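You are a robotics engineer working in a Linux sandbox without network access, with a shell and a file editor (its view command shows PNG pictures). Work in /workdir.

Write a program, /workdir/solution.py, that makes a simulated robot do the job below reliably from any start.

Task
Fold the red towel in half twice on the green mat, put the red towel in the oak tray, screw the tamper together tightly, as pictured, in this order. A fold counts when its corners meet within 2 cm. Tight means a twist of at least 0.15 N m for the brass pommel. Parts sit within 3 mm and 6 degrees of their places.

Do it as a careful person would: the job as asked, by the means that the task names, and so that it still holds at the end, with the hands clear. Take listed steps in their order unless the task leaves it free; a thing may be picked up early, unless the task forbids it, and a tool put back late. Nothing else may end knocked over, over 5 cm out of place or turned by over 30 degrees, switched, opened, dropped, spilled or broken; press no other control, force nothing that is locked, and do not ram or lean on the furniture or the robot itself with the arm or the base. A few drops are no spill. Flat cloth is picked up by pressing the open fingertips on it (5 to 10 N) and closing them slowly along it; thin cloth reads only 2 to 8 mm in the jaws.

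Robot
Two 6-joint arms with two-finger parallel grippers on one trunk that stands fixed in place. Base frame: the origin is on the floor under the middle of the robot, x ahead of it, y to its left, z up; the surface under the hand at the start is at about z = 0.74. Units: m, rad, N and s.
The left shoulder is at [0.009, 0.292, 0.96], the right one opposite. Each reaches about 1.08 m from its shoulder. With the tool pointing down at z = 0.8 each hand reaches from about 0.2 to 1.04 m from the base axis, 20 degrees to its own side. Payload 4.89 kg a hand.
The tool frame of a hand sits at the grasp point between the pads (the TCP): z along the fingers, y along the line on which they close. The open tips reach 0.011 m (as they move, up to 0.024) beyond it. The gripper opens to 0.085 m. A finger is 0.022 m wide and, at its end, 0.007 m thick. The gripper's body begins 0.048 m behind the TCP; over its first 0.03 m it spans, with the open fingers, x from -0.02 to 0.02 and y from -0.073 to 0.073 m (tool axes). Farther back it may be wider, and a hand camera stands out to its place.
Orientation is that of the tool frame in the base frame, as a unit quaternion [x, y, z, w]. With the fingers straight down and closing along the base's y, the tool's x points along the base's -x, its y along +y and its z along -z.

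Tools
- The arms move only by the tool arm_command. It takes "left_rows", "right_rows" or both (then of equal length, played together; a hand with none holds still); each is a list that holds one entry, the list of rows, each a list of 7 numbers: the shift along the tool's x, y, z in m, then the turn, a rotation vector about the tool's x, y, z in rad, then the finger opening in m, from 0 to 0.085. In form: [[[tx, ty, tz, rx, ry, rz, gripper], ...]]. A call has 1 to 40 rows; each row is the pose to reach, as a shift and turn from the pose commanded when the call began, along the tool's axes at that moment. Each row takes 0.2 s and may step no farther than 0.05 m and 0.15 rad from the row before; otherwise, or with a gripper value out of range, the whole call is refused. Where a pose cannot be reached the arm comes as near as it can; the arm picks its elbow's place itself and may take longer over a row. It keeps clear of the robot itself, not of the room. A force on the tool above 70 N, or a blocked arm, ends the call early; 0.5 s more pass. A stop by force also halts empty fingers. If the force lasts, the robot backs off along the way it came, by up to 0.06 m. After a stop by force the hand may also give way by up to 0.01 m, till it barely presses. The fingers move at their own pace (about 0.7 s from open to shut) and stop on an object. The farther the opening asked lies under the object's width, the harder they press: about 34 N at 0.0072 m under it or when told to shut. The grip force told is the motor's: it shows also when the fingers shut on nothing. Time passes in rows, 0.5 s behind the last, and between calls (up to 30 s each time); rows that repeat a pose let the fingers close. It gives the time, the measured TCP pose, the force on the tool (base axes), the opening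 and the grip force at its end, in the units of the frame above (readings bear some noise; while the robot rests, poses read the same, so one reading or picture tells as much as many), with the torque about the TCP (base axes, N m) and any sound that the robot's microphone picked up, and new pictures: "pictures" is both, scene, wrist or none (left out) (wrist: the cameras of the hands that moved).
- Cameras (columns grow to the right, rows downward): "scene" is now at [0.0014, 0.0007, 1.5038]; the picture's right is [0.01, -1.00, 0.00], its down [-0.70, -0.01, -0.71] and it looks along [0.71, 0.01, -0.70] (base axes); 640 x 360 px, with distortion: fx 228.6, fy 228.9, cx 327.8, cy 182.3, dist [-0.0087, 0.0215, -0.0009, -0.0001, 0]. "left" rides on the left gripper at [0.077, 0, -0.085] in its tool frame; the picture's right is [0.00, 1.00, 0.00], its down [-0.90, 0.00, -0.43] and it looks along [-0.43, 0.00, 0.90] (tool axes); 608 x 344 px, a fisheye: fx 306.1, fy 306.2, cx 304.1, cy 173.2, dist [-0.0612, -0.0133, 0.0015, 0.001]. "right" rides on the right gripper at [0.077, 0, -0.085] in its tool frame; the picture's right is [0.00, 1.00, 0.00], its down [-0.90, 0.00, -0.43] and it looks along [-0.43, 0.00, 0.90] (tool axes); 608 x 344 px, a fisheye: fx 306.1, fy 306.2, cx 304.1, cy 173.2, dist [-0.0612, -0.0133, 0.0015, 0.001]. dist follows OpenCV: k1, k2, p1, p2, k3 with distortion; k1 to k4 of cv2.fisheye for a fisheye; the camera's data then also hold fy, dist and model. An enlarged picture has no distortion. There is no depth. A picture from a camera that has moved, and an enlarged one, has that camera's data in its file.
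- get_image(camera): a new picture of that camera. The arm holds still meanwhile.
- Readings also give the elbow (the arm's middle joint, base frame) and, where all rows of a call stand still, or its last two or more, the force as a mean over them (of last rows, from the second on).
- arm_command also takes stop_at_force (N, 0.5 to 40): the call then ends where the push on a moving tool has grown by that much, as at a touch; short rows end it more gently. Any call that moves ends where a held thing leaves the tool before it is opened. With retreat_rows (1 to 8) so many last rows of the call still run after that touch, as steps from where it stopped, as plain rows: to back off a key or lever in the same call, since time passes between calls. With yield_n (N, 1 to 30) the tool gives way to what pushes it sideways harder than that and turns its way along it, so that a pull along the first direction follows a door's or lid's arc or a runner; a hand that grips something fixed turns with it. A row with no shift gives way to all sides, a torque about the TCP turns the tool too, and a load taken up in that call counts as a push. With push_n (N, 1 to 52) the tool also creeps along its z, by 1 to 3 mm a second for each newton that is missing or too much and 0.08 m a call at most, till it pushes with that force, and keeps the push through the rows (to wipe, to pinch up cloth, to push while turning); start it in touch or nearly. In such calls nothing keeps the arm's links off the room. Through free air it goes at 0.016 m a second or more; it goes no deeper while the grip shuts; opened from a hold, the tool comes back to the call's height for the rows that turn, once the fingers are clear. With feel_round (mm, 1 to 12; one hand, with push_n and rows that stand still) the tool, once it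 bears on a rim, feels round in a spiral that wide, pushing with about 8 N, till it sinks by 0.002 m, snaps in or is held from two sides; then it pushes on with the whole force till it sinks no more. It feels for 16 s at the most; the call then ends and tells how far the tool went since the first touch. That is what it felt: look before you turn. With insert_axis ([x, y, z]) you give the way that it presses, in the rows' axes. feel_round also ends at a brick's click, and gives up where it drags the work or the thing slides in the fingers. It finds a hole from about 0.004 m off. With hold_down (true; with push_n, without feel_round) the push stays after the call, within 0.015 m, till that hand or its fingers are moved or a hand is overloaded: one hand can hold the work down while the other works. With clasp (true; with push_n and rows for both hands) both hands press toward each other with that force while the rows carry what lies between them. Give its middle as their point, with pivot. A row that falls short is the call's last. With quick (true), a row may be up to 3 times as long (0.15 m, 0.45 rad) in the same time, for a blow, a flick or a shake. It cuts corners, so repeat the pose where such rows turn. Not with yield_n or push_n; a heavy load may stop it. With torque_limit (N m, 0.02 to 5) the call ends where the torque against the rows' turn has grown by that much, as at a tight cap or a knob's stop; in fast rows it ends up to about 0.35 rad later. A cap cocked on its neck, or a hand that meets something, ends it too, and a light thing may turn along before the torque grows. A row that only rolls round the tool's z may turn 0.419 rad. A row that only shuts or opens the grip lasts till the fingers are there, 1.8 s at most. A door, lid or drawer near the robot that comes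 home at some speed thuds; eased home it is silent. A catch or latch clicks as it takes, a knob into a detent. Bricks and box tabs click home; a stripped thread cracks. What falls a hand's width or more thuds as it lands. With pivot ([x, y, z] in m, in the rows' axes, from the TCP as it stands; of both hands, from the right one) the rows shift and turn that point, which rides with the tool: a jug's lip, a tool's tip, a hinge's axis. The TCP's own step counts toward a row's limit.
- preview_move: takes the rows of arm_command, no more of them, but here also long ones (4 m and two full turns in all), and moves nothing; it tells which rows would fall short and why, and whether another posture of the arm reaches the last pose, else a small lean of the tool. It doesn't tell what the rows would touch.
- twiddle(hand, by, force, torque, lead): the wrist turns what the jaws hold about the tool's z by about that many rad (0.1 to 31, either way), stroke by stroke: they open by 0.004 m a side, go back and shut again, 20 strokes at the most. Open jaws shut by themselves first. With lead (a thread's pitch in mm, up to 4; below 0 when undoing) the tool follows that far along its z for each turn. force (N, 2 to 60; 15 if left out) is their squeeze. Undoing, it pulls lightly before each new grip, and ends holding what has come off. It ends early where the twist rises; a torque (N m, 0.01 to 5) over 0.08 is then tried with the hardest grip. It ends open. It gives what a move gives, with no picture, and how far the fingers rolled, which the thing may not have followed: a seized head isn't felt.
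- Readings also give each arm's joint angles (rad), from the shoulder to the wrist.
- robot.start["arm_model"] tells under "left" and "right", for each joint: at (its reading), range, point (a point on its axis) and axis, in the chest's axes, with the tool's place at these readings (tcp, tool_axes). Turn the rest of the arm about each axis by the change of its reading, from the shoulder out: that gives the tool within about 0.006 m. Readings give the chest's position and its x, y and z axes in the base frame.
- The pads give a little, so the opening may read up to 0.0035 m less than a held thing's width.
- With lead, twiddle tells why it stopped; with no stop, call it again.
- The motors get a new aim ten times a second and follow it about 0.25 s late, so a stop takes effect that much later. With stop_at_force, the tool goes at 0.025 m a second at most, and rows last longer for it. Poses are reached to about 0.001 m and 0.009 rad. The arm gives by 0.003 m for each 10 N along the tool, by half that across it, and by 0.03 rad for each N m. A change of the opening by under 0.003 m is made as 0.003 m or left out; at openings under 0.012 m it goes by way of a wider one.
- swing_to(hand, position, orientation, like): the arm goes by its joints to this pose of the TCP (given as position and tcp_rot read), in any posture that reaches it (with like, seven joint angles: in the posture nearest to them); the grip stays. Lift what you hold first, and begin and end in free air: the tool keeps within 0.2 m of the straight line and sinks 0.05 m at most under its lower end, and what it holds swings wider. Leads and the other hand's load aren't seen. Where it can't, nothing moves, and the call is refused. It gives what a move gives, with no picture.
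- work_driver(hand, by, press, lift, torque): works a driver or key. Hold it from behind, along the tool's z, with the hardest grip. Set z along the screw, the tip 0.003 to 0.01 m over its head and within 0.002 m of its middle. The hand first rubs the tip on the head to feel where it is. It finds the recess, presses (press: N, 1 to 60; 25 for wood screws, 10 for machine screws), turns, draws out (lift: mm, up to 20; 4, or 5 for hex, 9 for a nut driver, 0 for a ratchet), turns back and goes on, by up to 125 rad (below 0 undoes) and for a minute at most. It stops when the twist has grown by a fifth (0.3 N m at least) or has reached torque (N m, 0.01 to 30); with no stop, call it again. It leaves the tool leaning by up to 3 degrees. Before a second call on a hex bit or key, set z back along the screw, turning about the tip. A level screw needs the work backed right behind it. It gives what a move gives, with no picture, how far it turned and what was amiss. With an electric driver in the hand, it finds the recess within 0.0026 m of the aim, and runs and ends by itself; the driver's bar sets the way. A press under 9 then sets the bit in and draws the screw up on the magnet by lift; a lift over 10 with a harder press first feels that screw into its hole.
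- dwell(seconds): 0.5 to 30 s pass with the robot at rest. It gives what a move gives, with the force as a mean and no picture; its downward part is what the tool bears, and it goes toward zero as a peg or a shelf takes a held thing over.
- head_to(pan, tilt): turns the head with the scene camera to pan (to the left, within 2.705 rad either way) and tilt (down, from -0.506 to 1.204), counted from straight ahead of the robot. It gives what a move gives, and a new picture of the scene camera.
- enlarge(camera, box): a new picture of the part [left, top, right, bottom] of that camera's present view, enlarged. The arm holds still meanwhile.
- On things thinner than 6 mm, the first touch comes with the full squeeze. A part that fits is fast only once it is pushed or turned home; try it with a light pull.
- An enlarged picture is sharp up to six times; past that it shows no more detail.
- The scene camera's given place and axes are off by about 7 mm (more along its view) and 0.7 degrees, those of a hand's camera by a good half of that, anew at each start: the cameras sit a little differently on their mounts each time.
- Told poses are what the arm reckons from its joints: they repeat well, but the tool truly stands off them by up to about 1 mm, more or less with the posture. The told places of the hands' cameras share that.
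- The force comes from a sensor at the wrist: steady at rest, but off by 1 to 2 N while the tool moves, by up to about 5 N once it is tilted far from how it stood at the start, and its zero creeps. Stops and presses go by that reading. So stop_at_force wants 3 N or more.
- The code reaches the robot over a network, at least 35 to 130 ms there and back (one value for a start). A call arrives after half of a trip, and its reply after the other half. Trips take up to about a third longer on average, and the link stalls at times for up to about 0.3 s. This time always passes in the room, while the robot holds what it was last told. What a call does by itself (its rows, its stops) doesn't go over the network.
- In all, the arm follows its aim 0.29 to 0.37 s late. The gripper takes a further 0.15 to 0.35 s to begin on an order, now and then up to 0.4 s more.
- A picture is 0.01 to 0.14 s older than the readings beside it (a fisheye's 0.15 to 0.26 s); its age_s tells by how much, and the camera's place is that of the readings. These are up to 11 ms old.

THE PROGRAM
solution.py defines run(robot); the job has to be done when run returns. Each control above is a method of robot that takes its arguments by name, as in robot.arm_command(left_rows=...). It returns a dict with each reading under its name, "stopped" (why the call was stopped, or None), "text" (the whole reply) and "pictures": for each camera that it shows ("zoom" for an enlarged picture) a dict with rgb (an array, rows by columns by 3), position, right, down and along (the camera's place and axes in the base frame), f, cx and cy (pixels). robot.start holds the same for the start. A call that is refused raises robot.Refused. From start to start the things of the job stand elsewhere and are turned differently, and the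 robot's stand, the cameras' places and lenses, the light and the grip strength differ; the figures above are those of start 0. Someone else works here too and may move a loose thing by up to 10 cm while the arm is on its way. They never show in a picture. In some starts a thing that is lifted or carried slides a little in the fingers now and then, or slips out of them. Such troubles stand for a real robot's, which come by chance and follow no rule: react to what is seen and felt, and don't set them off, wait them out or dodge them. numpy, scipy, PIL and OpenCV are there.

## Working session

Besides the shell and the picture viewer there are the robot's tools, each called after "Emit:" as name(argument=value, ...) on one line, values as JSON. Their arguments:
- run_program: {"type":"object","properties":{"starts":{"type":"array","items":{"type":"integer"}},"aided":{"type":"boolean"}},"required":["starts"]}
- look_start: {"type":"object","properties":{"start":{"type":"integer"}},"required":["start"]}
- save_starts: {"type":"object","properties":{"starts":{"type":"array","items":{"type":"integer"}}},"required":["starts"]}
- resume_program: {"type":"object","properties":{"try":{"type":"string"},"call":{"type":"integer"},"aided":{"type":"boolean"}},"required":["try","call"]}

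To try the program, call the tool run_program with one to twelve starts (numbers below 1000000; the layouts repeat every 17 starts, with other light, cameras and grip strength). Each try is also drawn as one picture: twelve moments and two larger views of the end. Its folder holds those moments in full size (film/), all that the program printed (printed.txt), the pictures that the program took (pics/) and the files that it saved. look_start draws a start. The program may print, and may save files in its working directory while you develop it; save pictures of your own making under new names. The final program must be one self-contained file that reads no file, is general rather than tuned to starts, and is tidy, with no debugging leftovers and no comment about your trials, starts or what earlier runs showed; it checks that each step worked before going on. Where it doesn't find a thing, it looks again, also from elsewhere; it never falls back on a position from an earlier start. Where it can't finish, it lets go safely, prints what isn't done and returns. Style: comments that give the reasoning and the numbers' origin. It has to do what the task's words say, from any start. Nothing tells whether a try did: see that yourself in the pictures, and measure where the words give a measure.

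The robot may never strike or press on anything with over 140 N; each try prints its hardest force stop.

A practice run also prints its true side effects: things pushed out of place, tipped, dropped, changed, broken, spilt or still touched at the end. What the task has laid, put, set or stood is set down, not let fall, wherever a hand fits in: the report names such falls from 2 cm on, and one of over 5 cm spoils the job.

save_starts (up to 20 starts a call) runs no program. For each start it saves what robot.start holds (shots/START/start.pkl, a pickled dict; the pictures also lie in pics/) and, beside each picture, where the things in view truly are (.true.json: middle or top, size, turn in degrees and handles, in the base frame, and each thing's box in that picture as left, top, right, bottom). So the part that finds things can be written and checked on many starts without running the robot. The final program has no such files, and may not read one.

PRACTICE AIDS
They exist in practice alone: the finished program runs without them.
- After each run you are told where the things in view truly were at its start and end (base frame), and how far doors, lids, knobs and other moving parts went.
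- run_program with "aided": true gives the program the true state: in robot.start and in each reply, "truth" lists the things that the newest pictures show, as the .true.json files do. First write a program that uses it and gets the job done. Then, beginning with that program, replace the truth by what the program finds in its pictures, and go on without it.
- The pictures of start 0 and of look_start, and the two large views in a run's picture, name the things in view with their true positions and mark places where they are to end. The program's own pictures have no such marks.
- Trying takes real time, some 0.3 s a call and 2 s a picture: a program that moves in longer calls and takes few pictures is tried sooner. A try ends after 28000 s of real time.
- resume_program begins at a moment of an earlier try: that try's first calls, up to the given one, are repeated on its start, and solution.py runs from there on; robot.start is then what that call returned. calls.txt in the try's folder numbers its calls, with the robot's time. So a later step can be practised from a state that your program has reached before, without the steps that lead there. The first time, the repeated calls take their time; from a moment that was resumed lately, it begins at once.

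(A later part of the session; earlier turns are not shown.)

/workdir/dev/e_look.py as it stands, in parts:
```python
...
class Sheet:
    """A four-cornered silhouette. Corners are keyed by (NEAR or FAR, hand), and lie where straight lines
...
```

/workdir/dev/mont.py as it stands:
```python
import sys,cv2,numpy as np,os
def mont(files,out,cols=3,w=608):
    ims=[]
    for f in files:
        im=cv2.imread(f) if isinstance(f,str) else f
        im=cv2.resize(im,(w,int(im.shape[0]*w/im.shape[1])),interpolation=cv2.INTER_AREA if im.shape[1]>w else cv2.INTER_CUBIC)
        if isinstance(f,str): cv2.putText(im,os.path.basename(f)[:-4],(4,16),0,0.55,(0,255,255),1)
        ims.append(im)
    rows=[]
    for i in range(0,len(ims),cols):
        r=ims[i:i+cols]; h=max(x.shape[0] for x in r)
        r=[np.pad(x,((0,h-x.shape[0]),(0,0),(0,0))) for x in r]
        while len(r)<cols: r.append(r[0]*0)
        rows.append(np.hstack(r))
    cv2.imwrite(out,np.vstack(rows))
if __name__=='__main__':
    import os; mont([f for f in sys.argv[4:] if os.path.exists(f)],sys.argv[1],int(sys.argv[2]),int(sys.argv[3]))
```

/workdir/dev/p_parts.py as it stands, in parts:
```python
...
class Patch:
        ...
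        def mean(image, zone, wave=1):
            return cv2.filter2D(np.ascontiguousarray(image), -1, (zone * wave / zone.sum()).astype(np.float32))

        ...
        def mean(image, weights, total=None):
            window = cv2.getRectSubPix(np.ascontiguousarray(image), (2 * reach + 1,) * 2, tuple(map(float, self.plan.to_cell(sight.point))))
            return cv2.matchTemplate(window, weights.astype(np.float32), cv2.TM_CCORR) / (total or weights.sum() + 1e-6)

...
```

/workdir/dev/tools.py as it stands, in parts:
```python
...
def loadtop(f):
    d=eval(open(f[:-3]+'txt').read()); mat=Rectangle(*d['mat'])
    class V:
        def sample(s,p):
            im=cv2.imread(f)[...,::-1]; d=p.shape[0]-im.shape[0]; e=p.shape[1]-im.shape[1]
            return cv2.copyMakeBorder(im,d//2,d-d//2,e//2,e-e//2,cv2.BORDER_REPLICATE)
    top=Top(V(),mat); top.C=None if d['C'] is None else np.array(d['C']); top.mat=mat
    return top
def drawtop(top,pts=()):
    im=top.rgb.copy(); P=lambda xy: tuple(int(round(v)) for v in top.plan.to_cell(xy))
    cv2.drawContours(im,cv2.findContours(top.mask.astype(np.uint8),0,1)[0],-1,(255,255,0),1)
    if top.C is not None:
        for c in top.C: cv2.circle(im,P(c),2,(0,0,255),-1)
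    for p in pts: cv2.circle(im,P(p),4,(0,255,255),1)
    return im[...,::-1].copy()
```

```bash
cd /workdir; grep -v -e refine -e 'pair' runs/066_start123/log.txt | tail -42 | cut -c1-220; ls runs/066_start123/
```

```text
[150s] on mat [[678,83,750],[677,79,743],[684,-165,743],[674,-159,743]] 0.48 [242,244,8,12,248,238] w 1.9 2.4 
  lengths [0.161, 0.161]
[157s] laid [[602,80,740],[607,73,729],[613,-169,741],[603,-162,739]] 0.48 [242,242,14,12,249,235] w 1.9 2.4 
[163s] look [[602,80,739],[607,73,729],[613,-169,741],[604,-162,739]] 0.5 [242,242,13,12,249,235] w 85.3 40.5 
  sheet 0.504 box [182, 255] 0.03 d [179, 180] w [250, 250] [597, 77] 8 [604, -172] 16 [776, 85] 1 [784, -165] 0
  pitch 0.45
[172s] clamped [[602,79,739],[607,72,729],[615,-165,745],[606,-161,761]] 0.51 [241,238,13,19,244,235] w 85.3 2.7 
  far -2.911 0.0
[185s] pinched [[606,77,742],[607,72,731],[615,-165,745],[606,-161,760]] 0.49 [239,238,12,18,242,235] w 1.6 2.7 
  twist 0.0
  free True
[192s] over [[601,75,739],[606,68,728],[627,79,766],[609,68,767]] 0.25 [30,45,14,21,38,39] w 1.6 2.7 
[193s] open [[601,75,738],[605,68,727],[628,79,765],[611,67,769]] 0.25 [34,46,14,21,38,42] w 21.6 21.6 
[196s] free [[600,75,738],[605,67,727],[623,81,754],[604,69,750]] 0.26 [14,35,14,23,29,23] w 21.6 21.6 
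[209s] ironed [[600,75,738],[605,67,728],[624,80,754],[604,69,749]] 0.26 [13,35,14,23,29,21] w 65.6 21.6 
[213s] look [[600,75,738],[605,67,728],[624,80,754],[604,69,749]] 0.26 [13,35,14,23,29,21] w 85.3 40.8 
  sheet 0.243 box [184, 127] 0.02 d [187, 174] w [117, 127] [595, 75] 10 [599, -42] 12 [782, 80] 11 [774, -46] 0
  tray 0.859000027179718 [0.857, 0.291] 0.0 true [0.862, 0.291, 0.746] -89.0
  tray 0.8399999737739563 [0.861, 0.291] 0.0 true [0.862, 0.291, 0.746] -89.0
  pitch 0.45
[228s] clamped [[600,73,758],[599,62,745],[625,80,760],[608,70,764]] 0.25 [10,35,17,20,26,22] w 4.1 40.8 
[229s] raised [[598,72,769],[598,60,757],[623,80,768],[607,70,775]] 0.25 [11,34,17,20,26,22] w 4.1 40.8 
[237s] laid [[671,73,775],[665,61,762],[693,80,766],[681,70,777]] 0.25 [11,34,19,19,25,24] w 4.1 40.8 
[238s] open [[666,70,769],[664,55,754],[693,80,763],[678,70,772]] 0.25 [12,39,21,20,29,27] w 25.1 40.8 
[240s] shut [[670,73,774],[664,62,761],[694,80,766],[680,71,774]] 0.25 [10,35,18,18,26,22] w 4.1 40.8 
[246s] over tray [[917,346,996],[908,325,982],[944,356,982],[935,347,997]] 0.09 [18,48,27,20,32,38] w 4.1 40.8 
  tray 0.7009999752044678 [0.863, 0.289] 0.0 true [0.862, 0.291, 0.746] -89.0
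[250s] laid [[766,348,777],[760,336,764],[790,356,767],[776,346,778]] 0.25 [10,36,19,20,27,23] w 4.1 40.8 
[252s] open [[764,347,775],[760,331,758],[790,356,766],[776,346,777]] 0.25 [12,40,24,20,29,29] w 25.1 40.8 
[254s] free [[756,349,755],[756,344,747],[785,355,761],[765,345,760]] 0.26 [11,34,9,22,30,16] w 25.1 40.8 
  tray 0.8579999804496765 [0.857, 0.291] 0.0 true [0.862, 0.291, 0.746] -89.0
  tray 0.8090000152587891 [0.859, 0.291] 0.0 true [0.862, 0.291, 0.746] -89.0
[260s] look [[756,349,755],[756,344,747],[785,355,761],[765,345,760]] 0.26 [11,34,9,22,30,16] w 85.3 40.8 
  sheet 0.245 box [181, 131] -0.0 d [184, 173] w [107, 129] [755, 345] 1 [759, 238] 4 [939, 349] 9 [931, 220] 1
  room 0.016 0.785 0.0
[271s] ironed [[756,349,752],[754,345,747],[785,355,760],[764,346,758]] 0.26 [10,35,7,23,31,15] w 65.6 40.8 
  tray 0.8460000157356262 [0.857, 0.291] 0.0 true [0.861, 0.291, 0.746] -89.0
  tray 0.8420000076293945 [0.859, 0.291] 0.0 true [0.861, 0.291, 0.746] -89.0
[276s] look [[756,349,752],[754,345,747],[785,355,760],[764,346,758]] 0.26 [10,35,7,23,31,15] w 85.3 40.8 
  sheet 0.246 box [182, 132] -0.0 d [183, 174] w [107, 129] [755, 346] 1 [759, 239] 2 [938, 349] 8 [932, 219] 1
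[276s] END [[756,349,752],[754,345,747],[785,355,760],[764,346,758]] 0.26 [10,35,7,23,31,15] w 85.3 40.8 
DONE
calls.txt
d001_top.jpg
d002_sheet.jpg
d003_top.jpg
d004_sheet.jpg
d005_top.jpg
d006_sheet.jpg
d007_top.jpg
d008_top.jpg
d009_hem.jpg
d010_top.jpg
d011_top.jpg
d012_w.jpg
d013_tray.jpg
d014_tray.jpg
d015_tray.jpg
d016_tray.jpg
d017_tray.jpg
d018_top.jpg
d019_w.jpg
d020_tray.jpg
d021_tray.jpg
d022_top.jpg
d023_w.jpg
film
film.png
k001.png
k001.txt
k003.png
k003.txt
k005.png
k005.txt
k007.png
k007.txt
k008.png
k008.txt
k010.png
k010.txt
k011.png
k011.txt
k018.png
k018.txt
k022.png
k022.txt
log.txt
pics
printed.txt
solution.py
```

```bash
cd /workdir; grep -e look -e pinched -e taut -e ironed runs/066_start123/log.txt | sed -n '9,18p' | cut -c1-200; cd runs/066_start123; python3 ../../dev/mont.py /workdir/m.png 4 400 d007_top.jpg d008_top.jpg d010_top.jpg d012_w.jpg
```

```text
[96s] taut [[734,121,1102],[735,-195,1103],[741,-194,867],[751,146,879]] 0.17 [225,236,316,340,393,408] w 1.6 2.7 STOP stopped in row 6 (left hand): the force on the tool changed by as much as was ask
[109s] look [[907,134,753],[892,-190,759],[673,-203,746],[673,149,743]] 0.94 [235,220,324,352,410,404] w 85.3 40.0 
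[120s] ironed [[912,138,746],[911,-198,756],[673,-203,746],[673,149,743]] 0.98 [239,238,336,352,416,421] w 64.8 65.1 
[123s] look [[912,138,746],[911,-198,756],[673,-203,746],[673,149,743]] 0.98 [239,238,336,352,416,421] w 84.8 40.0 
[139s] pinched [[915,131,744],[908,-179,761],[671,-189,745],[669,133,743]] 0.91 [246,238,311,322,402,393] w 1.9 2.4 
[145s] taut [[634,80,811],[670,77,813],[660,-159,809],[659,-156,803]] 0.07 [237,236,36,7,240,233] w 1.9 2.4 STOP stopped in row 4 (left hand): the force on the tool changed by as much as was asked; th
[163s] look [[602,80,739],[607,73,729],[613,-169,741],[604,-162,739]] 0.5 [242,242,13,12,249,235] w 85.3 40.5 
[185s] pinched [[606,77,742],[607,72,731],[615,-165,745],[606,-161,760]] 0.49 [239,238,12,18,242,235] w 1.6 2.7 
[209s] ironed [[600,75,738],[605,67,728],[624,80,754],[604,69,749]] 0.26 [13,35,14,23,29,21] w 65.6 21.6 
[213s] look [[600,75,738],[605,67,728],[624,80,754],[604,69,749]] 0.26 [13,35,14,23,29,21] w 85.3 40.8 
```

View /workdir/m.png

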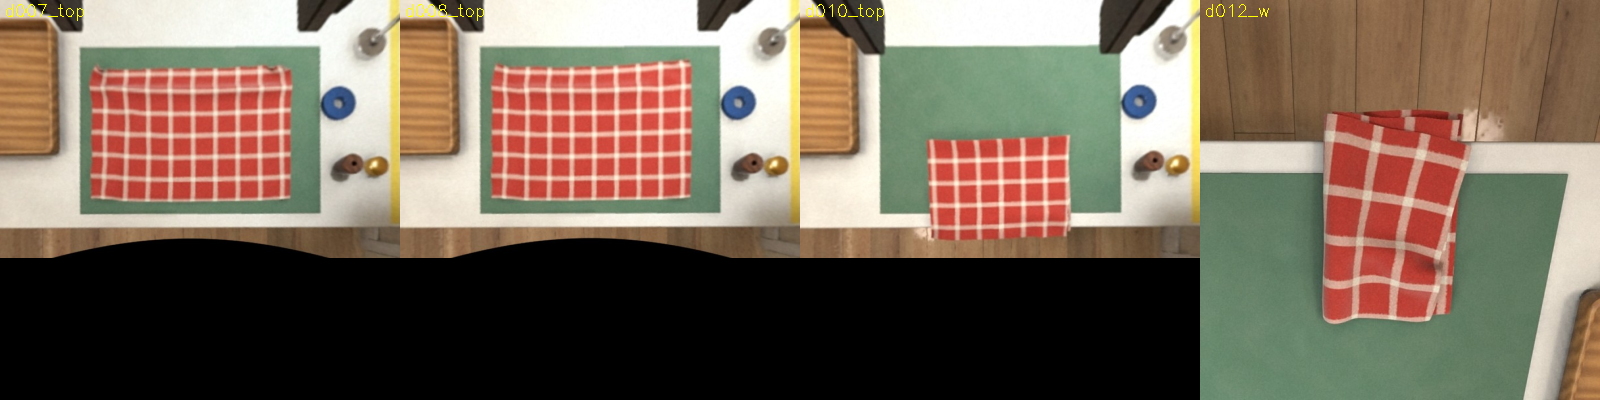

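```bash
cd /workdir; cat > dev/bias.py <<'E'
import sys,re,ast,numpy as np
# per run: after fold 1 (strip) and after fold 2: corners by layer
rows=[]
for d in sys.argv[1:]:
    try: L=open(d+'/log.txt').read().split('\n')
    except: continue
    C=lambda l: np.array(ast.literal_eval(re.search(r'\[\[.*?\]\]',l).group(0)),float)
    for i,l in enumerate(L):
        if re.match(r'\[\d+s\] over \[',l):
            j=max(k for k in range(i) if re.match(r'\[\d+s\] look',L[k])); S=C(L[j])
            ks=[k for k in range(i,len(L)) if re.match(r'\[\d+s\] look',L[k])]
            if not ks: continue
            P=C(L[ks[0]]); E=C(L[ks[-1]])
            sh=re.findall(r'\[(-?\d+), (-?\d+)\] (\d+)',L[j+1])[-4:]
            sh=np.array(sh,float)
            left=np.argsort(-S[:,1])[:2]; right=np.argsort(-S[:,1])[2:]
            O=C(l)
            top,third=right[np.argsort(-O[right,2])]
            # the bottom layer's left corner shares a short hem with 'top'
            mate={0:3,3:0,1:2,2:1}; bottom=mate[top]; second=mate[third]
            order=[bottom,second,third,top]
            print(d[5:], 'strip dx R-L seen %3d'%(sh[1,0]-sh[0,0]),'true L1,L2,L3,L4 x',(S[order,0]-sh[0,0]).astype(int),'| fold2 x',(P[order,0]-P[order[:2],0].mean()).astype(int),'y',(P[order,1]-P[order[:2],1].mean()).astype(int),'| end x',(E[order,0]-E[order[:2],0].mean()).astype(int),'y',(E[order,1]-E[order[:2],1].mean()).astype(int))
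E
python3 dev/bias.py runs/064_* runs/065_* runs/066_*; grep VAR runs/066_*/log.txt; grep -e 'pair' -e sheet runs/066_start128/log.txt | cut -c1-170 | tail -22
```

```text
064_start0 strip dx R-L seen   5 true L1,L2,L3,L4 x [ 8  4 11 11] | fold2 x [ 1 -1  3 -2] y [  3  -3  -1 -11] | end x [ 6 -6  0 -6] y [  3  -3   2 -13]
064_start11 strip dx R-L seen   2 true L1,L2,L3,L4 x [8 2 4 8] | fold2 x [ 2 -2  3  6] y [ 2 -2  3  4] | end x [-3  3 -4 -2] y [ 5 -5  4  1]
064_start11 strip dx R-L seen   8 true L1,L2,L3,L4 x [ 2  4 13 11] | fold2 x [ 0  0  1 -3] y [-3  3 -4  1] | end x [ 1 -1  6  0] y [-1  1 -7  2]
064_start3 strip dx R-L seen   6 true L1,L2,L3,L4 x [ 0  7 13  3] | fold2 x [-1  1  9  1] y [0 0 0 0] | end x [-1  1  6  1] y [ 0  0 -3  0]
064_start6 strip dx R-L seen   7 true L1,L2,L3,L4 x [ 2 13 17 11] | fold2 x [-3  3  3  5] y [ 1 -1 10 12] | end x [-2  2 11  9] y [ 0  0  7 10]
064_start7 strip dx R-L seen   9 true L1,L2,L3,L4 x [ 5  6 11 10] | fold2 x [ 0  0 -4 -2] y [ 1 -1 -2 -5] | end x [-2  2  0  2] y [ 0  0 -2 -8]
065_start12 strip dx R-L seen   4 true L1,L2,L3,L4 x [1 5 5 7] | fold2 x [-2  2 -3  2] y [ 5 -5  0 -2] | end x [-2  2 -3 11] y [ 2 -2  5 -7]
065_start14 strip dx R-L seen   9 true L1,L2,L3,L4 x [ 4  3 23 14] | fold2 x [ 2 -2 22  8] y [ -1   1 -24  -2] | end x [ 1 -1 20  8] y [  0   0 -26   0]
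065_start15 strip dx R-L seen   7 true L1,L2,L3,L4 x [0 0 3 5] | fold2 x [-1  1  9  8] y [ 3 -3  9 -2] | end x [ 0  0  9 10] y [ 2 -2 11  1]
065_start22 strip dx R-L seen   2 true L1,L2,L3,L4 x [-1  4  4  4] | fold2 x [-1  1  0 -3] y [ -2   2 -11  -4] | end x [ 0  0 -1 -2] y [ -1   1 -13  -4]
065_start24 strip dx R-L seen   4 true L1,L2,L3,L4 x [4 7 6 7] | fold2 x [-2  2  1 -2] y [ 5 -5  1 -7] | end x [-1  1  3  3] y [ 4 -4  4 -6]
065_start26 strip dx R-L seen   4 true L1,L2,L3,L4 x [ 7  1 10  8] | fold2 x [ 4 -4  9  0] y [ -3   3 -15  -1] | end x [ 4 -4 18  7] y [  0   0 -19  -5]
065_start27 strip dx R-L seen   8 true L1,L2,L3,L4 x [12  2 16 10] | fold2 x [ 5 -5 -3 -3] y [ 7 -7  5 -6] | end x [ 5 -5  0 -1] y [ 6 -6  2 -6]
066_start120 strip dx R-L seen  -2 true L1,L2,L3,L4 x [6 1 3 5] | fold2 x [ 2 -2  0  2] y [ 1 -1  0 -2] | end x [ 4 -4  3  2] y [ 0  0  3 -2]
066_start121 strip dx R-L seen   4 true L1,L2,L3,L4 x [ 2 10 21 12] | fold2 x [-1  1  4 -2] y [ 3 -3  2 -5] | end x [ 1 -1  9  1] y [ 2 -2  0 -3]
066_start122 strip dx R-L seen  11 true L1,L2,L3,L4 x [10  6  9 10] | fold2 x [ 0  0 -6 -2] y [0 0 6 9] | end x [ 0  0 -6 -4] y [0 0 7 9]
066_start123 strip dx R-L seen   7 true L1,L2,L3,L4 x [ 5 10 16  7] | fold2 x [-2  2 21  1] y [ 4 -4  9 -2] | end x [ 1 -1 30  9] y [ 2 -2  8 -1]
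066_start124 strip dx R-L seen   6 true L1,L2,L3,L4 x [ 8  0 12  9] | fold2 x [ 3 -3  3  5] y [ 0  0 -5 -7] | end x [ 1 -1  8  7] y [-1  1  0 -5]
066_start125 strip dx R-L seen   9 true L1,L2,L3,L4 x [11  6 11 20] | fold2 x [ 2 -2 -1  4] y [0 0 1 4] | end x [ 1 -1  4  9] y [-1  1  4  2]
066_start127 strip dx R-L seen   6 true L1,L2,L3,L4 x [2 7 8 5] | fold2 x [ 0  0 -3 -6] y [-1  1 -3  2] | end x [0 0 2 1] y [ 0  0 -1  4]
066_start131 strip dx R-L seen   4 true L1,L2,L3,L4 x [14  5 10  9] | fold2 x [ 0  0 -3  0] y [ 3 -3 -5 -7] | end x [ 1 -1 -1 -1] y [ 0  0 -2 -7]
runs/066_start120/log.txt:VAR {'bite': 0.038}
runs/066_start121/log.txt:VAR {'bite': 0.028}
runs/066_start122/log.txt:VAR {'bite': 0.038}
runs/066_start123/log.txt:VAR {'bite': 0.038}
runs/066_start124/log.txt:VAR {'bite': 0.038}
runs/066_start125/log.txt:VAR {'bite': 0.038}
runs/066_start126/log.txt:VAR {'bite': 0.028}
runs/066_start127/log.txt:VAR {'bite': 0.028}
runs/066_start128/log.txt:VAR {'bite': 0.038}
runs/066_start129/log.txt:VAR {'bite': 0.028}
runs/066_start130/log.txt:VAR {'bite': 0.038}
runs/066_start131/log.txt:VAR {'bite': 0.038}
  pair [0.623, 0.155] [0.637, -0.156] 1.5 1.5 hem 1.0 cost 0.039 [-2.21, 2.39]
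  sheet 0.97 box [252, 364] 0.03 d [228, 249] w [362, 307] [601, 212] 2 [608, -149] 15 [824, 162] 6 [858, -142] 8
  pair [0.603, 0.212] [0.617, -0.135] 1.5 0.5 hem 1.0 cost 0.05 [-2.37, 2.31]
  sheet 0.887 box [222, 369] 0.03 d [219, 213] w [357, 367] [612, 176] 1 [633, -180] 6 [831, 194] 1 [845, -172] 8
  pair [0.614, 0.176] [0.638, -0.177] 1.5 1.5 hem 1.0 cost 0.056 [-2.32, 2.43]
  sheet 1.015 box [253, 366] 0.02 d [249, 242] w [363, 358] [607, 197] 4 [619, -165] 13 [857, 197] 14 [862, -161] 6
  sheet 1.023 box [253, 364] 0.02 d [252, 243] w [362, 359] [607, 197] 4 [621, -164] 13 [859, 198] 10 [864, -160] 3
  sheet 1.008 box [251, 363] -0.02 d [251, 240] w [363, 360] [598, 182] 4 [596, -180] 12 [850, 177] 10 [836, -183] 3
  pair [0.6, 0.178] [0.834, -0.18] 1.5 1.0 hem 0.0 cost 0.352 [-2.27, 0.77]
  sheet 0.546 box [225, 367] -0.01 d [77, 122] w [377, 409] [800, 197] 6 [712, -169] 39 [873, 222] 49 [834, -184] 16
  pair [0.835, 0.192] [0.623, -0.068] 0.0 0.947 hem 0.461 cost 0.24 [-0.81, 1.5]
  sheet 0.89 box [225, 364] 0.02 d [215, 220] w [364, 359] [617, 191] 9 [621, -173] 4 [832, 195] 1 [842, -163] 3
  pair [0.622, 0.184] [0.624, -0.169] 1.316 1.5 hem 1.0 cost 0.042 [-2.27, 2.36]
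  sheet 1.01 box [249, 366] 0.02 d [249, 241] w [361, 358] [603, 197] 4 [615, -163] 13 [853, 202] 16 [857, -155] 3
  sheet 1.016 box [252, 366] 0.02 d [252, 243] w [360, 356] [603, 196] 4 [615, -163] 14 [856, 202] 10 [859, -154] 3
  sheet 1.021 box [252, 366] 0.02 d [253, 247] w [362, 357] [603, 195] 3 [612, -166] 14 [857, 202] 10 [859, -155] 3
  pair [0.606, 0.193] [0.857, -0.153] 1.5 1.0 hem 0.0 cost 0.372 [-2.3, 0.84]
  sheet 0.569 box [207, 391] -0.01 d [82, 82] w [393, 468] [826, 213] 0 [782, -177] 10 [896, 257] 74 [857, -209] 39
  pair [0.845, 0.203] [0.635, -0.069] 1.0 1.316 hem 0.607 cost 0.117 [-1.17, 1.8]
  sheet 0.877 box [223, 369] -0.03 d [213, 219] w [364, 367] [633, 186] 9 [624, -177] 3 [846, 183] 1 [844, -183] 19
  pair [0.85, 0.184] [0.838, -0.164] 0.175 0.0 hem 0.805 cost 0.029 [-0.82, 1.06]
  sheet 0.845 box [228, 369] 0.18 d [226, 199] w [365, 348] [603, 154] 10 [673, -204] 3 [826, 190] 1 [866, -155] 8
```

```bash
cd /workdir; grep -e look -e ironed -e pair runs/066_start128/log.txt | cut -c1-150 | sed -n '9,40p'; ls runs/066_start128/*top.jpg | tr '\n' ' '
```

```text
[143s] look [[872,131,748],[852,-119,759],[638,-155,743],[627,117,743]] 0.83 [245,218,251,272,370,326] w 85.2 40.8 
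  pair [0.623, 0.155] [0.637, -0.156] 1.5 1.5 hem 1.0 cost 0.039 [-2.21, 2.39]
[174s] look [[608,210,748],[618,-132,748],[846,-134,755],[787,138,754]] 0.95 [193,228,342,278,418,319] w 85.2 40.0 
  pair [0.603, 0.212] [0.617, -0.135] 1.5 0.5 hem 1.0 cost 0.05 [-2.37, 2.31]
[206s] look [[816,175,770],[825,-144,761],[637,-175,743],[618,174,750]] 0.86 [199,191,319,350,394,380] w 84.8 40.4 
  pair [0.614, 0.176] [0.638, -0.177] 1.5 1.5 hem 1.0 cost 0.056 [-2.32, 2.43]
[237s] look [[613,193,743],[624,-148,746],[851,-150,757],[844,182,754]] 1.0 [232,227,341,332,418,397] w 85.2 40.0 
[251s] ironed [[613,193,743],[625,-148,746],[858,-154,755],[850,188,745]] 1.0 [237,233,341,342,425,404] w 65.6 65.6 
[253s] look [[613,193,743],[625,-148,746],[858,-154,755],[850,188,745]] 1.0 [237,233,341,342,425,404] w 85.2 40.8 
[266s] ironed [[603,178,743],[606,-163,743],[833,-180,747],[841,167,744]] 0.98 [238,228,341,347,426,405] w 85.2 65.6 
[271s] look [[603,178,743],[606,-163,743],[833,-180,747],[841,167,744]] 0.98 [238,228,341,347,426,405] w 85.2 40.4 
  pair [0.6, 0.178] [0.834, -0.18] 1.5 1.0 hem 0.0 cost 0.352 [-2.27, 0.77]
[303s] look [[822,181,766],[624,-68,745],[824,-153,760],[616,92,752]] 0.53 [225,218,319,321,334,160] w 85.2 39.6 
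  pair [0.835, 0.192] [0.623, -0.068] 0.0 0.947 hem 0.461 cost 0.24 [-0.81, 1.5]
[334s] look [[811,183,763],[820,-141,755],[624,-168,743],[627,181,752]] 0.88 [184,198,324,349,398,375] w 84.8 40.8 
  pair [0.622, 0.184] [0.624, -0.169] 1.316 1.5 hem 1.0 cost 0.042 [-2.27, 2.36]
[366s] look [[610,193,743],[624,-148,746],[851,-150,753],[841,185,752]] 0.97 [231,227,341,335,419,398] w 85.2 39.6 
[379s] ironed [[610,193,743],[624,-148,747],[853,-151,752],[848,191,743]] 0.98 [238,229,341,342,421,406] w 64.8 65.6 
[381s] look [[610,193,743],[624,-148,747],[853,-151,752],[848,191,743]] 0.98 [238,229,341,342,421,406] w 84.8 39.6 
[395s] ironed [[610,193,743],[623,-150,743],[853,-150,752],[848,191,744]] 0.98 [238,230,343,341,420,409] w 84.8 65.6 
[399s] look [[610,193,743],[623,-150,743],[853,-150,752],[848,191,744]] 0.98 [238,230,343,341,420,409] w 84.8 40.4 
  pair [0.606, 0.193] [0.857, -0.153] 1.5 1.0 hem 0.0 cost 0.372 [-2.3, 0.84]
[439s] look [[830,186,775],[637,-69,743],[825,-164,770],[643,94,752]] 0.54 [210,212,321,316,350,163] w 85.2 39.6 
  pair [0.845, 0.203] [0.635, -0.069] 1.0 1.316 hem 0.607 cost 0.117 [-1.17, 1.8]
[472s] look [[820,173,764],[816,-144,763],[627,-174,743],[644,174,752]] 0.85 [176,192,317,349,398,362] w 85.2 40.4 
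  pair [0.85, 0.184] [0.838, -0.164] 0.175 0.0 hem 0.805 cost 0.029 [-0.82, 1.06]
[502s] look [[810,187,768],[834,-134,762],[673,-200,743],[616,143,752]] 0.83 [200,175,322,348,411,353] w 85.2 40.0 
runs/066_start128/d001_top.jpg runs/066_start128/d003_top.jpg runs/066_start128/d005_top.jpg runs/066_start128/d007_top.jpg runs/066_start128/d009_top.jpg runs/066_start128/d011_top.jpg runs/066_start128/d013_top.jpg runs/066_start128/d015_top.jpg runs/066_start128/d016_top.jpg runs/066_start128/d017_top.jpg runs/066_start128/d019_top.jpg runs/066_start128/d021_top.jpg runs/066_start128/d023_top.jpg runs/066_start128/d024_top.jpg runs/066_start128/d025_top.jpg runs/066_start128/d027_top.jpg runs/066_start128/d029_top.jpg runs/066_start128/d031_top.jpg 
```

```bash
cd /workdir; cat dev/poltest.py; cd runs/066_start128; python3 ../../dev/mont.py /workdir/m.png 4 400 d011_top.jpg d017_top.jpg d021_top.jpg d025_top.jpg
```

```text
exec(open('/workdir/dev/tools.py').read())
import collections
def LOG(*a): pass
files=[f for p in sys.argv[1:] for f in sorted(glob.glob(p+'/k*.png'))]
ims=[]; cnt=collections.Counter()
for f in files:
    top=loadtop(f)
    if top.C is None or not top.shows_towel or top.share<0.33: continue
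    if np.ptp(top.outline[:,0])<0.2 and np.ptp(top.outline[:,1])<0.27: continue
    if top.mat.local(top.outline)[:,0].min()<-0.175: continue
    sh=Sheet(top)
    if lies_open(sh): continue
    tips=[t for t in top.tips() if is_clear(top.mat,t.xy)]
    for tip in tips: tip.corner += 0.5 * ((top.outline - tip.xy) @ -top.mat.axes[0] < 0.03).all()
    pairs=[(a,b) for a,b in itertools.combinations(tips,2) if np.linalg.norm(a.xy-b.xy)>0.16]
    if not pairs: continue
    def kind(p):
        da,db=[np.linalg.norm(top.C[:,:2]-t.xy,axis=1) for t in p]; i,j=da.argmin(),db.argmin()
        k={frozenset((0,3)):'short',frozenset((1,2)):'short',frozenset((0,1)):'long',frozenset((2,3)):'long'}.get(frozenset((i,j)),'diag')
        d=max(da.min(),db.min()); return k+('0' if d<0.016 else '1' if d<0.03 else '2')
    best=max(pairs,key=lambda p:merit(top,*p))
    order=['long0','long1','short0','short1','long2','short2','diag0','diag1','diag2']
    avail=min(map(kind,pairs),key=order.index)
    cnt[(avail,kind(best))]+=1
    if order.index(kind(best))>order.index(avail) or kind(best)[-1]=='2':
        im=drawtop(top,[t.xy for t in tips]); P=lambda xy: tuple(int(round(v)) for v in top.plan.to_cell(xy))
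        cv2.line(im,P(best[0].xy),P(best[1].xy),(255,0,0),2); im=im[70:400,130:580].copy()
        cv2.putText(im,f"{avail}>{kind(best)} {top.hem_between(best[0].xy,best[1].xy):.2f} {np.linalg.norm(best[0].xy-best[1].xy)*1000:.0f}",(2,24),0,0.9,(0,255,255),2); ims.append(im)
for k in sorted(cnt): print(k,cnt[k])
mont(ims[:48],'/workdir/m.png',8,196); print(len(ims))
```

View /workdir/m.png

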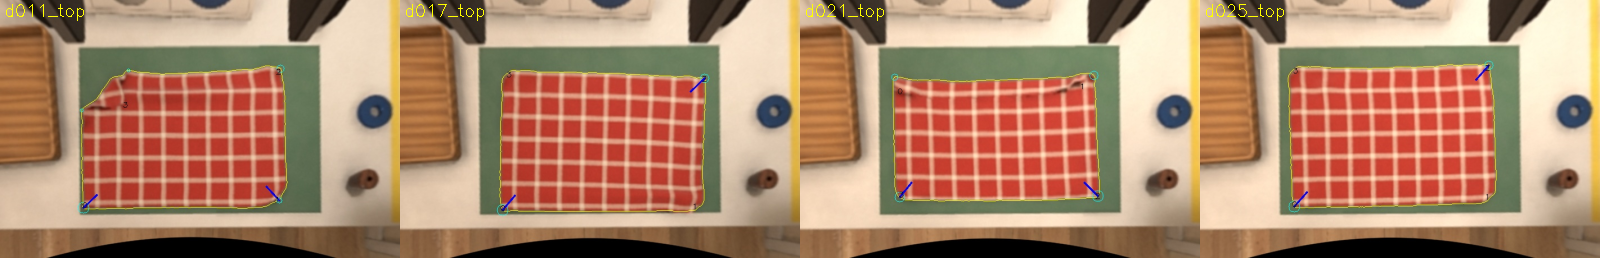

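```bash
cd /workdir; cat dev/tools.py | head -30; cat > dev/near.py <<'E'
exec(open('/workdir/dev/tools.py').read())
def LOG(*a): pass
ims=[]
for f in [f for p in sys.argv[3:] for f in sorted(glob.glob(p+'/k*.png'))]:
    top=loadtop(f)
    if top.C is None or not float(sys.argv[1])<top.share<float(sys.argv[2]): continue
    s=Sheet(top); im=drawtop(top,[])[70:400,130:580].copy()
    cv2.putText(im,f"{f.split('start')[1][:-4]} {top.share:.2f} {(s.depths*1000).astype(int)}",(2,24),0,0.8,(0,255,255),2); ims.append(im)
mont(ims[:24],'/workdir/m.png',6,260); print(len(ims))
E
python3 dev/near.py 0.80 0.935 runs/066_*
```

```text
import json,glob,sys,re,pickle,os
def LOG(*a): print(*[np.round(x,4).tolist() if isinstance(x,(np.ndarray,float,np.floating)) else x for x in a])
def SAVE(*a): pass
def TW(*a): pass
def TRUE(*a): pass
exec(''.join(open(f).read() for f in sorted(glob.glob('/workdir/dev/[a-y]_*.py'))))
sys.path.insert(0,'/workdir/dev')
from mont import mont
def loadpic(f):
    d=json.load(open(f[:-3]+'json')); d['rgb']=cv2.imread(f)[...,::-1].copy(); return d
def loadtop(f):
    d=eval(open(f[:-3]+'txt').read()); mat=Rectangle(*d['mat'])
    class V:
        def sample(s,p):
            im=cv2.imread(f)[...,::-1]; d=p.shape[0]-im.shape[0]; e=p.shape[1]-im.shape[1]
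            return cv2.copyMakeBorder(im,d//2,d-d//2,e//2,e-e//2,cv2.BORDER_REPLICATE)
    top=Top(V(),mat); top.C=None if d['C'] is None else np.array(d['C']); top.mat=mat
    return top
def drawtop(top,pts=()):
    im=top.rgb.copy(); P=lambda xy: tuple(int(round(v)) for v in top.plan.to_cell(xy))
    cv2.drawContours(im,cv2.findContours(top.mask.astype(np.uint8),0,1)[0],-1,(255,255,0),1)
    if top.C is not None:
        for c in top.C: cv2.circle(im,P(c),2,(0,0,255),-1)
    for p in pts: cv2.circle(im,P(p),4,(0,255,255),1)
    return im[...,::-1].copy()
24
```

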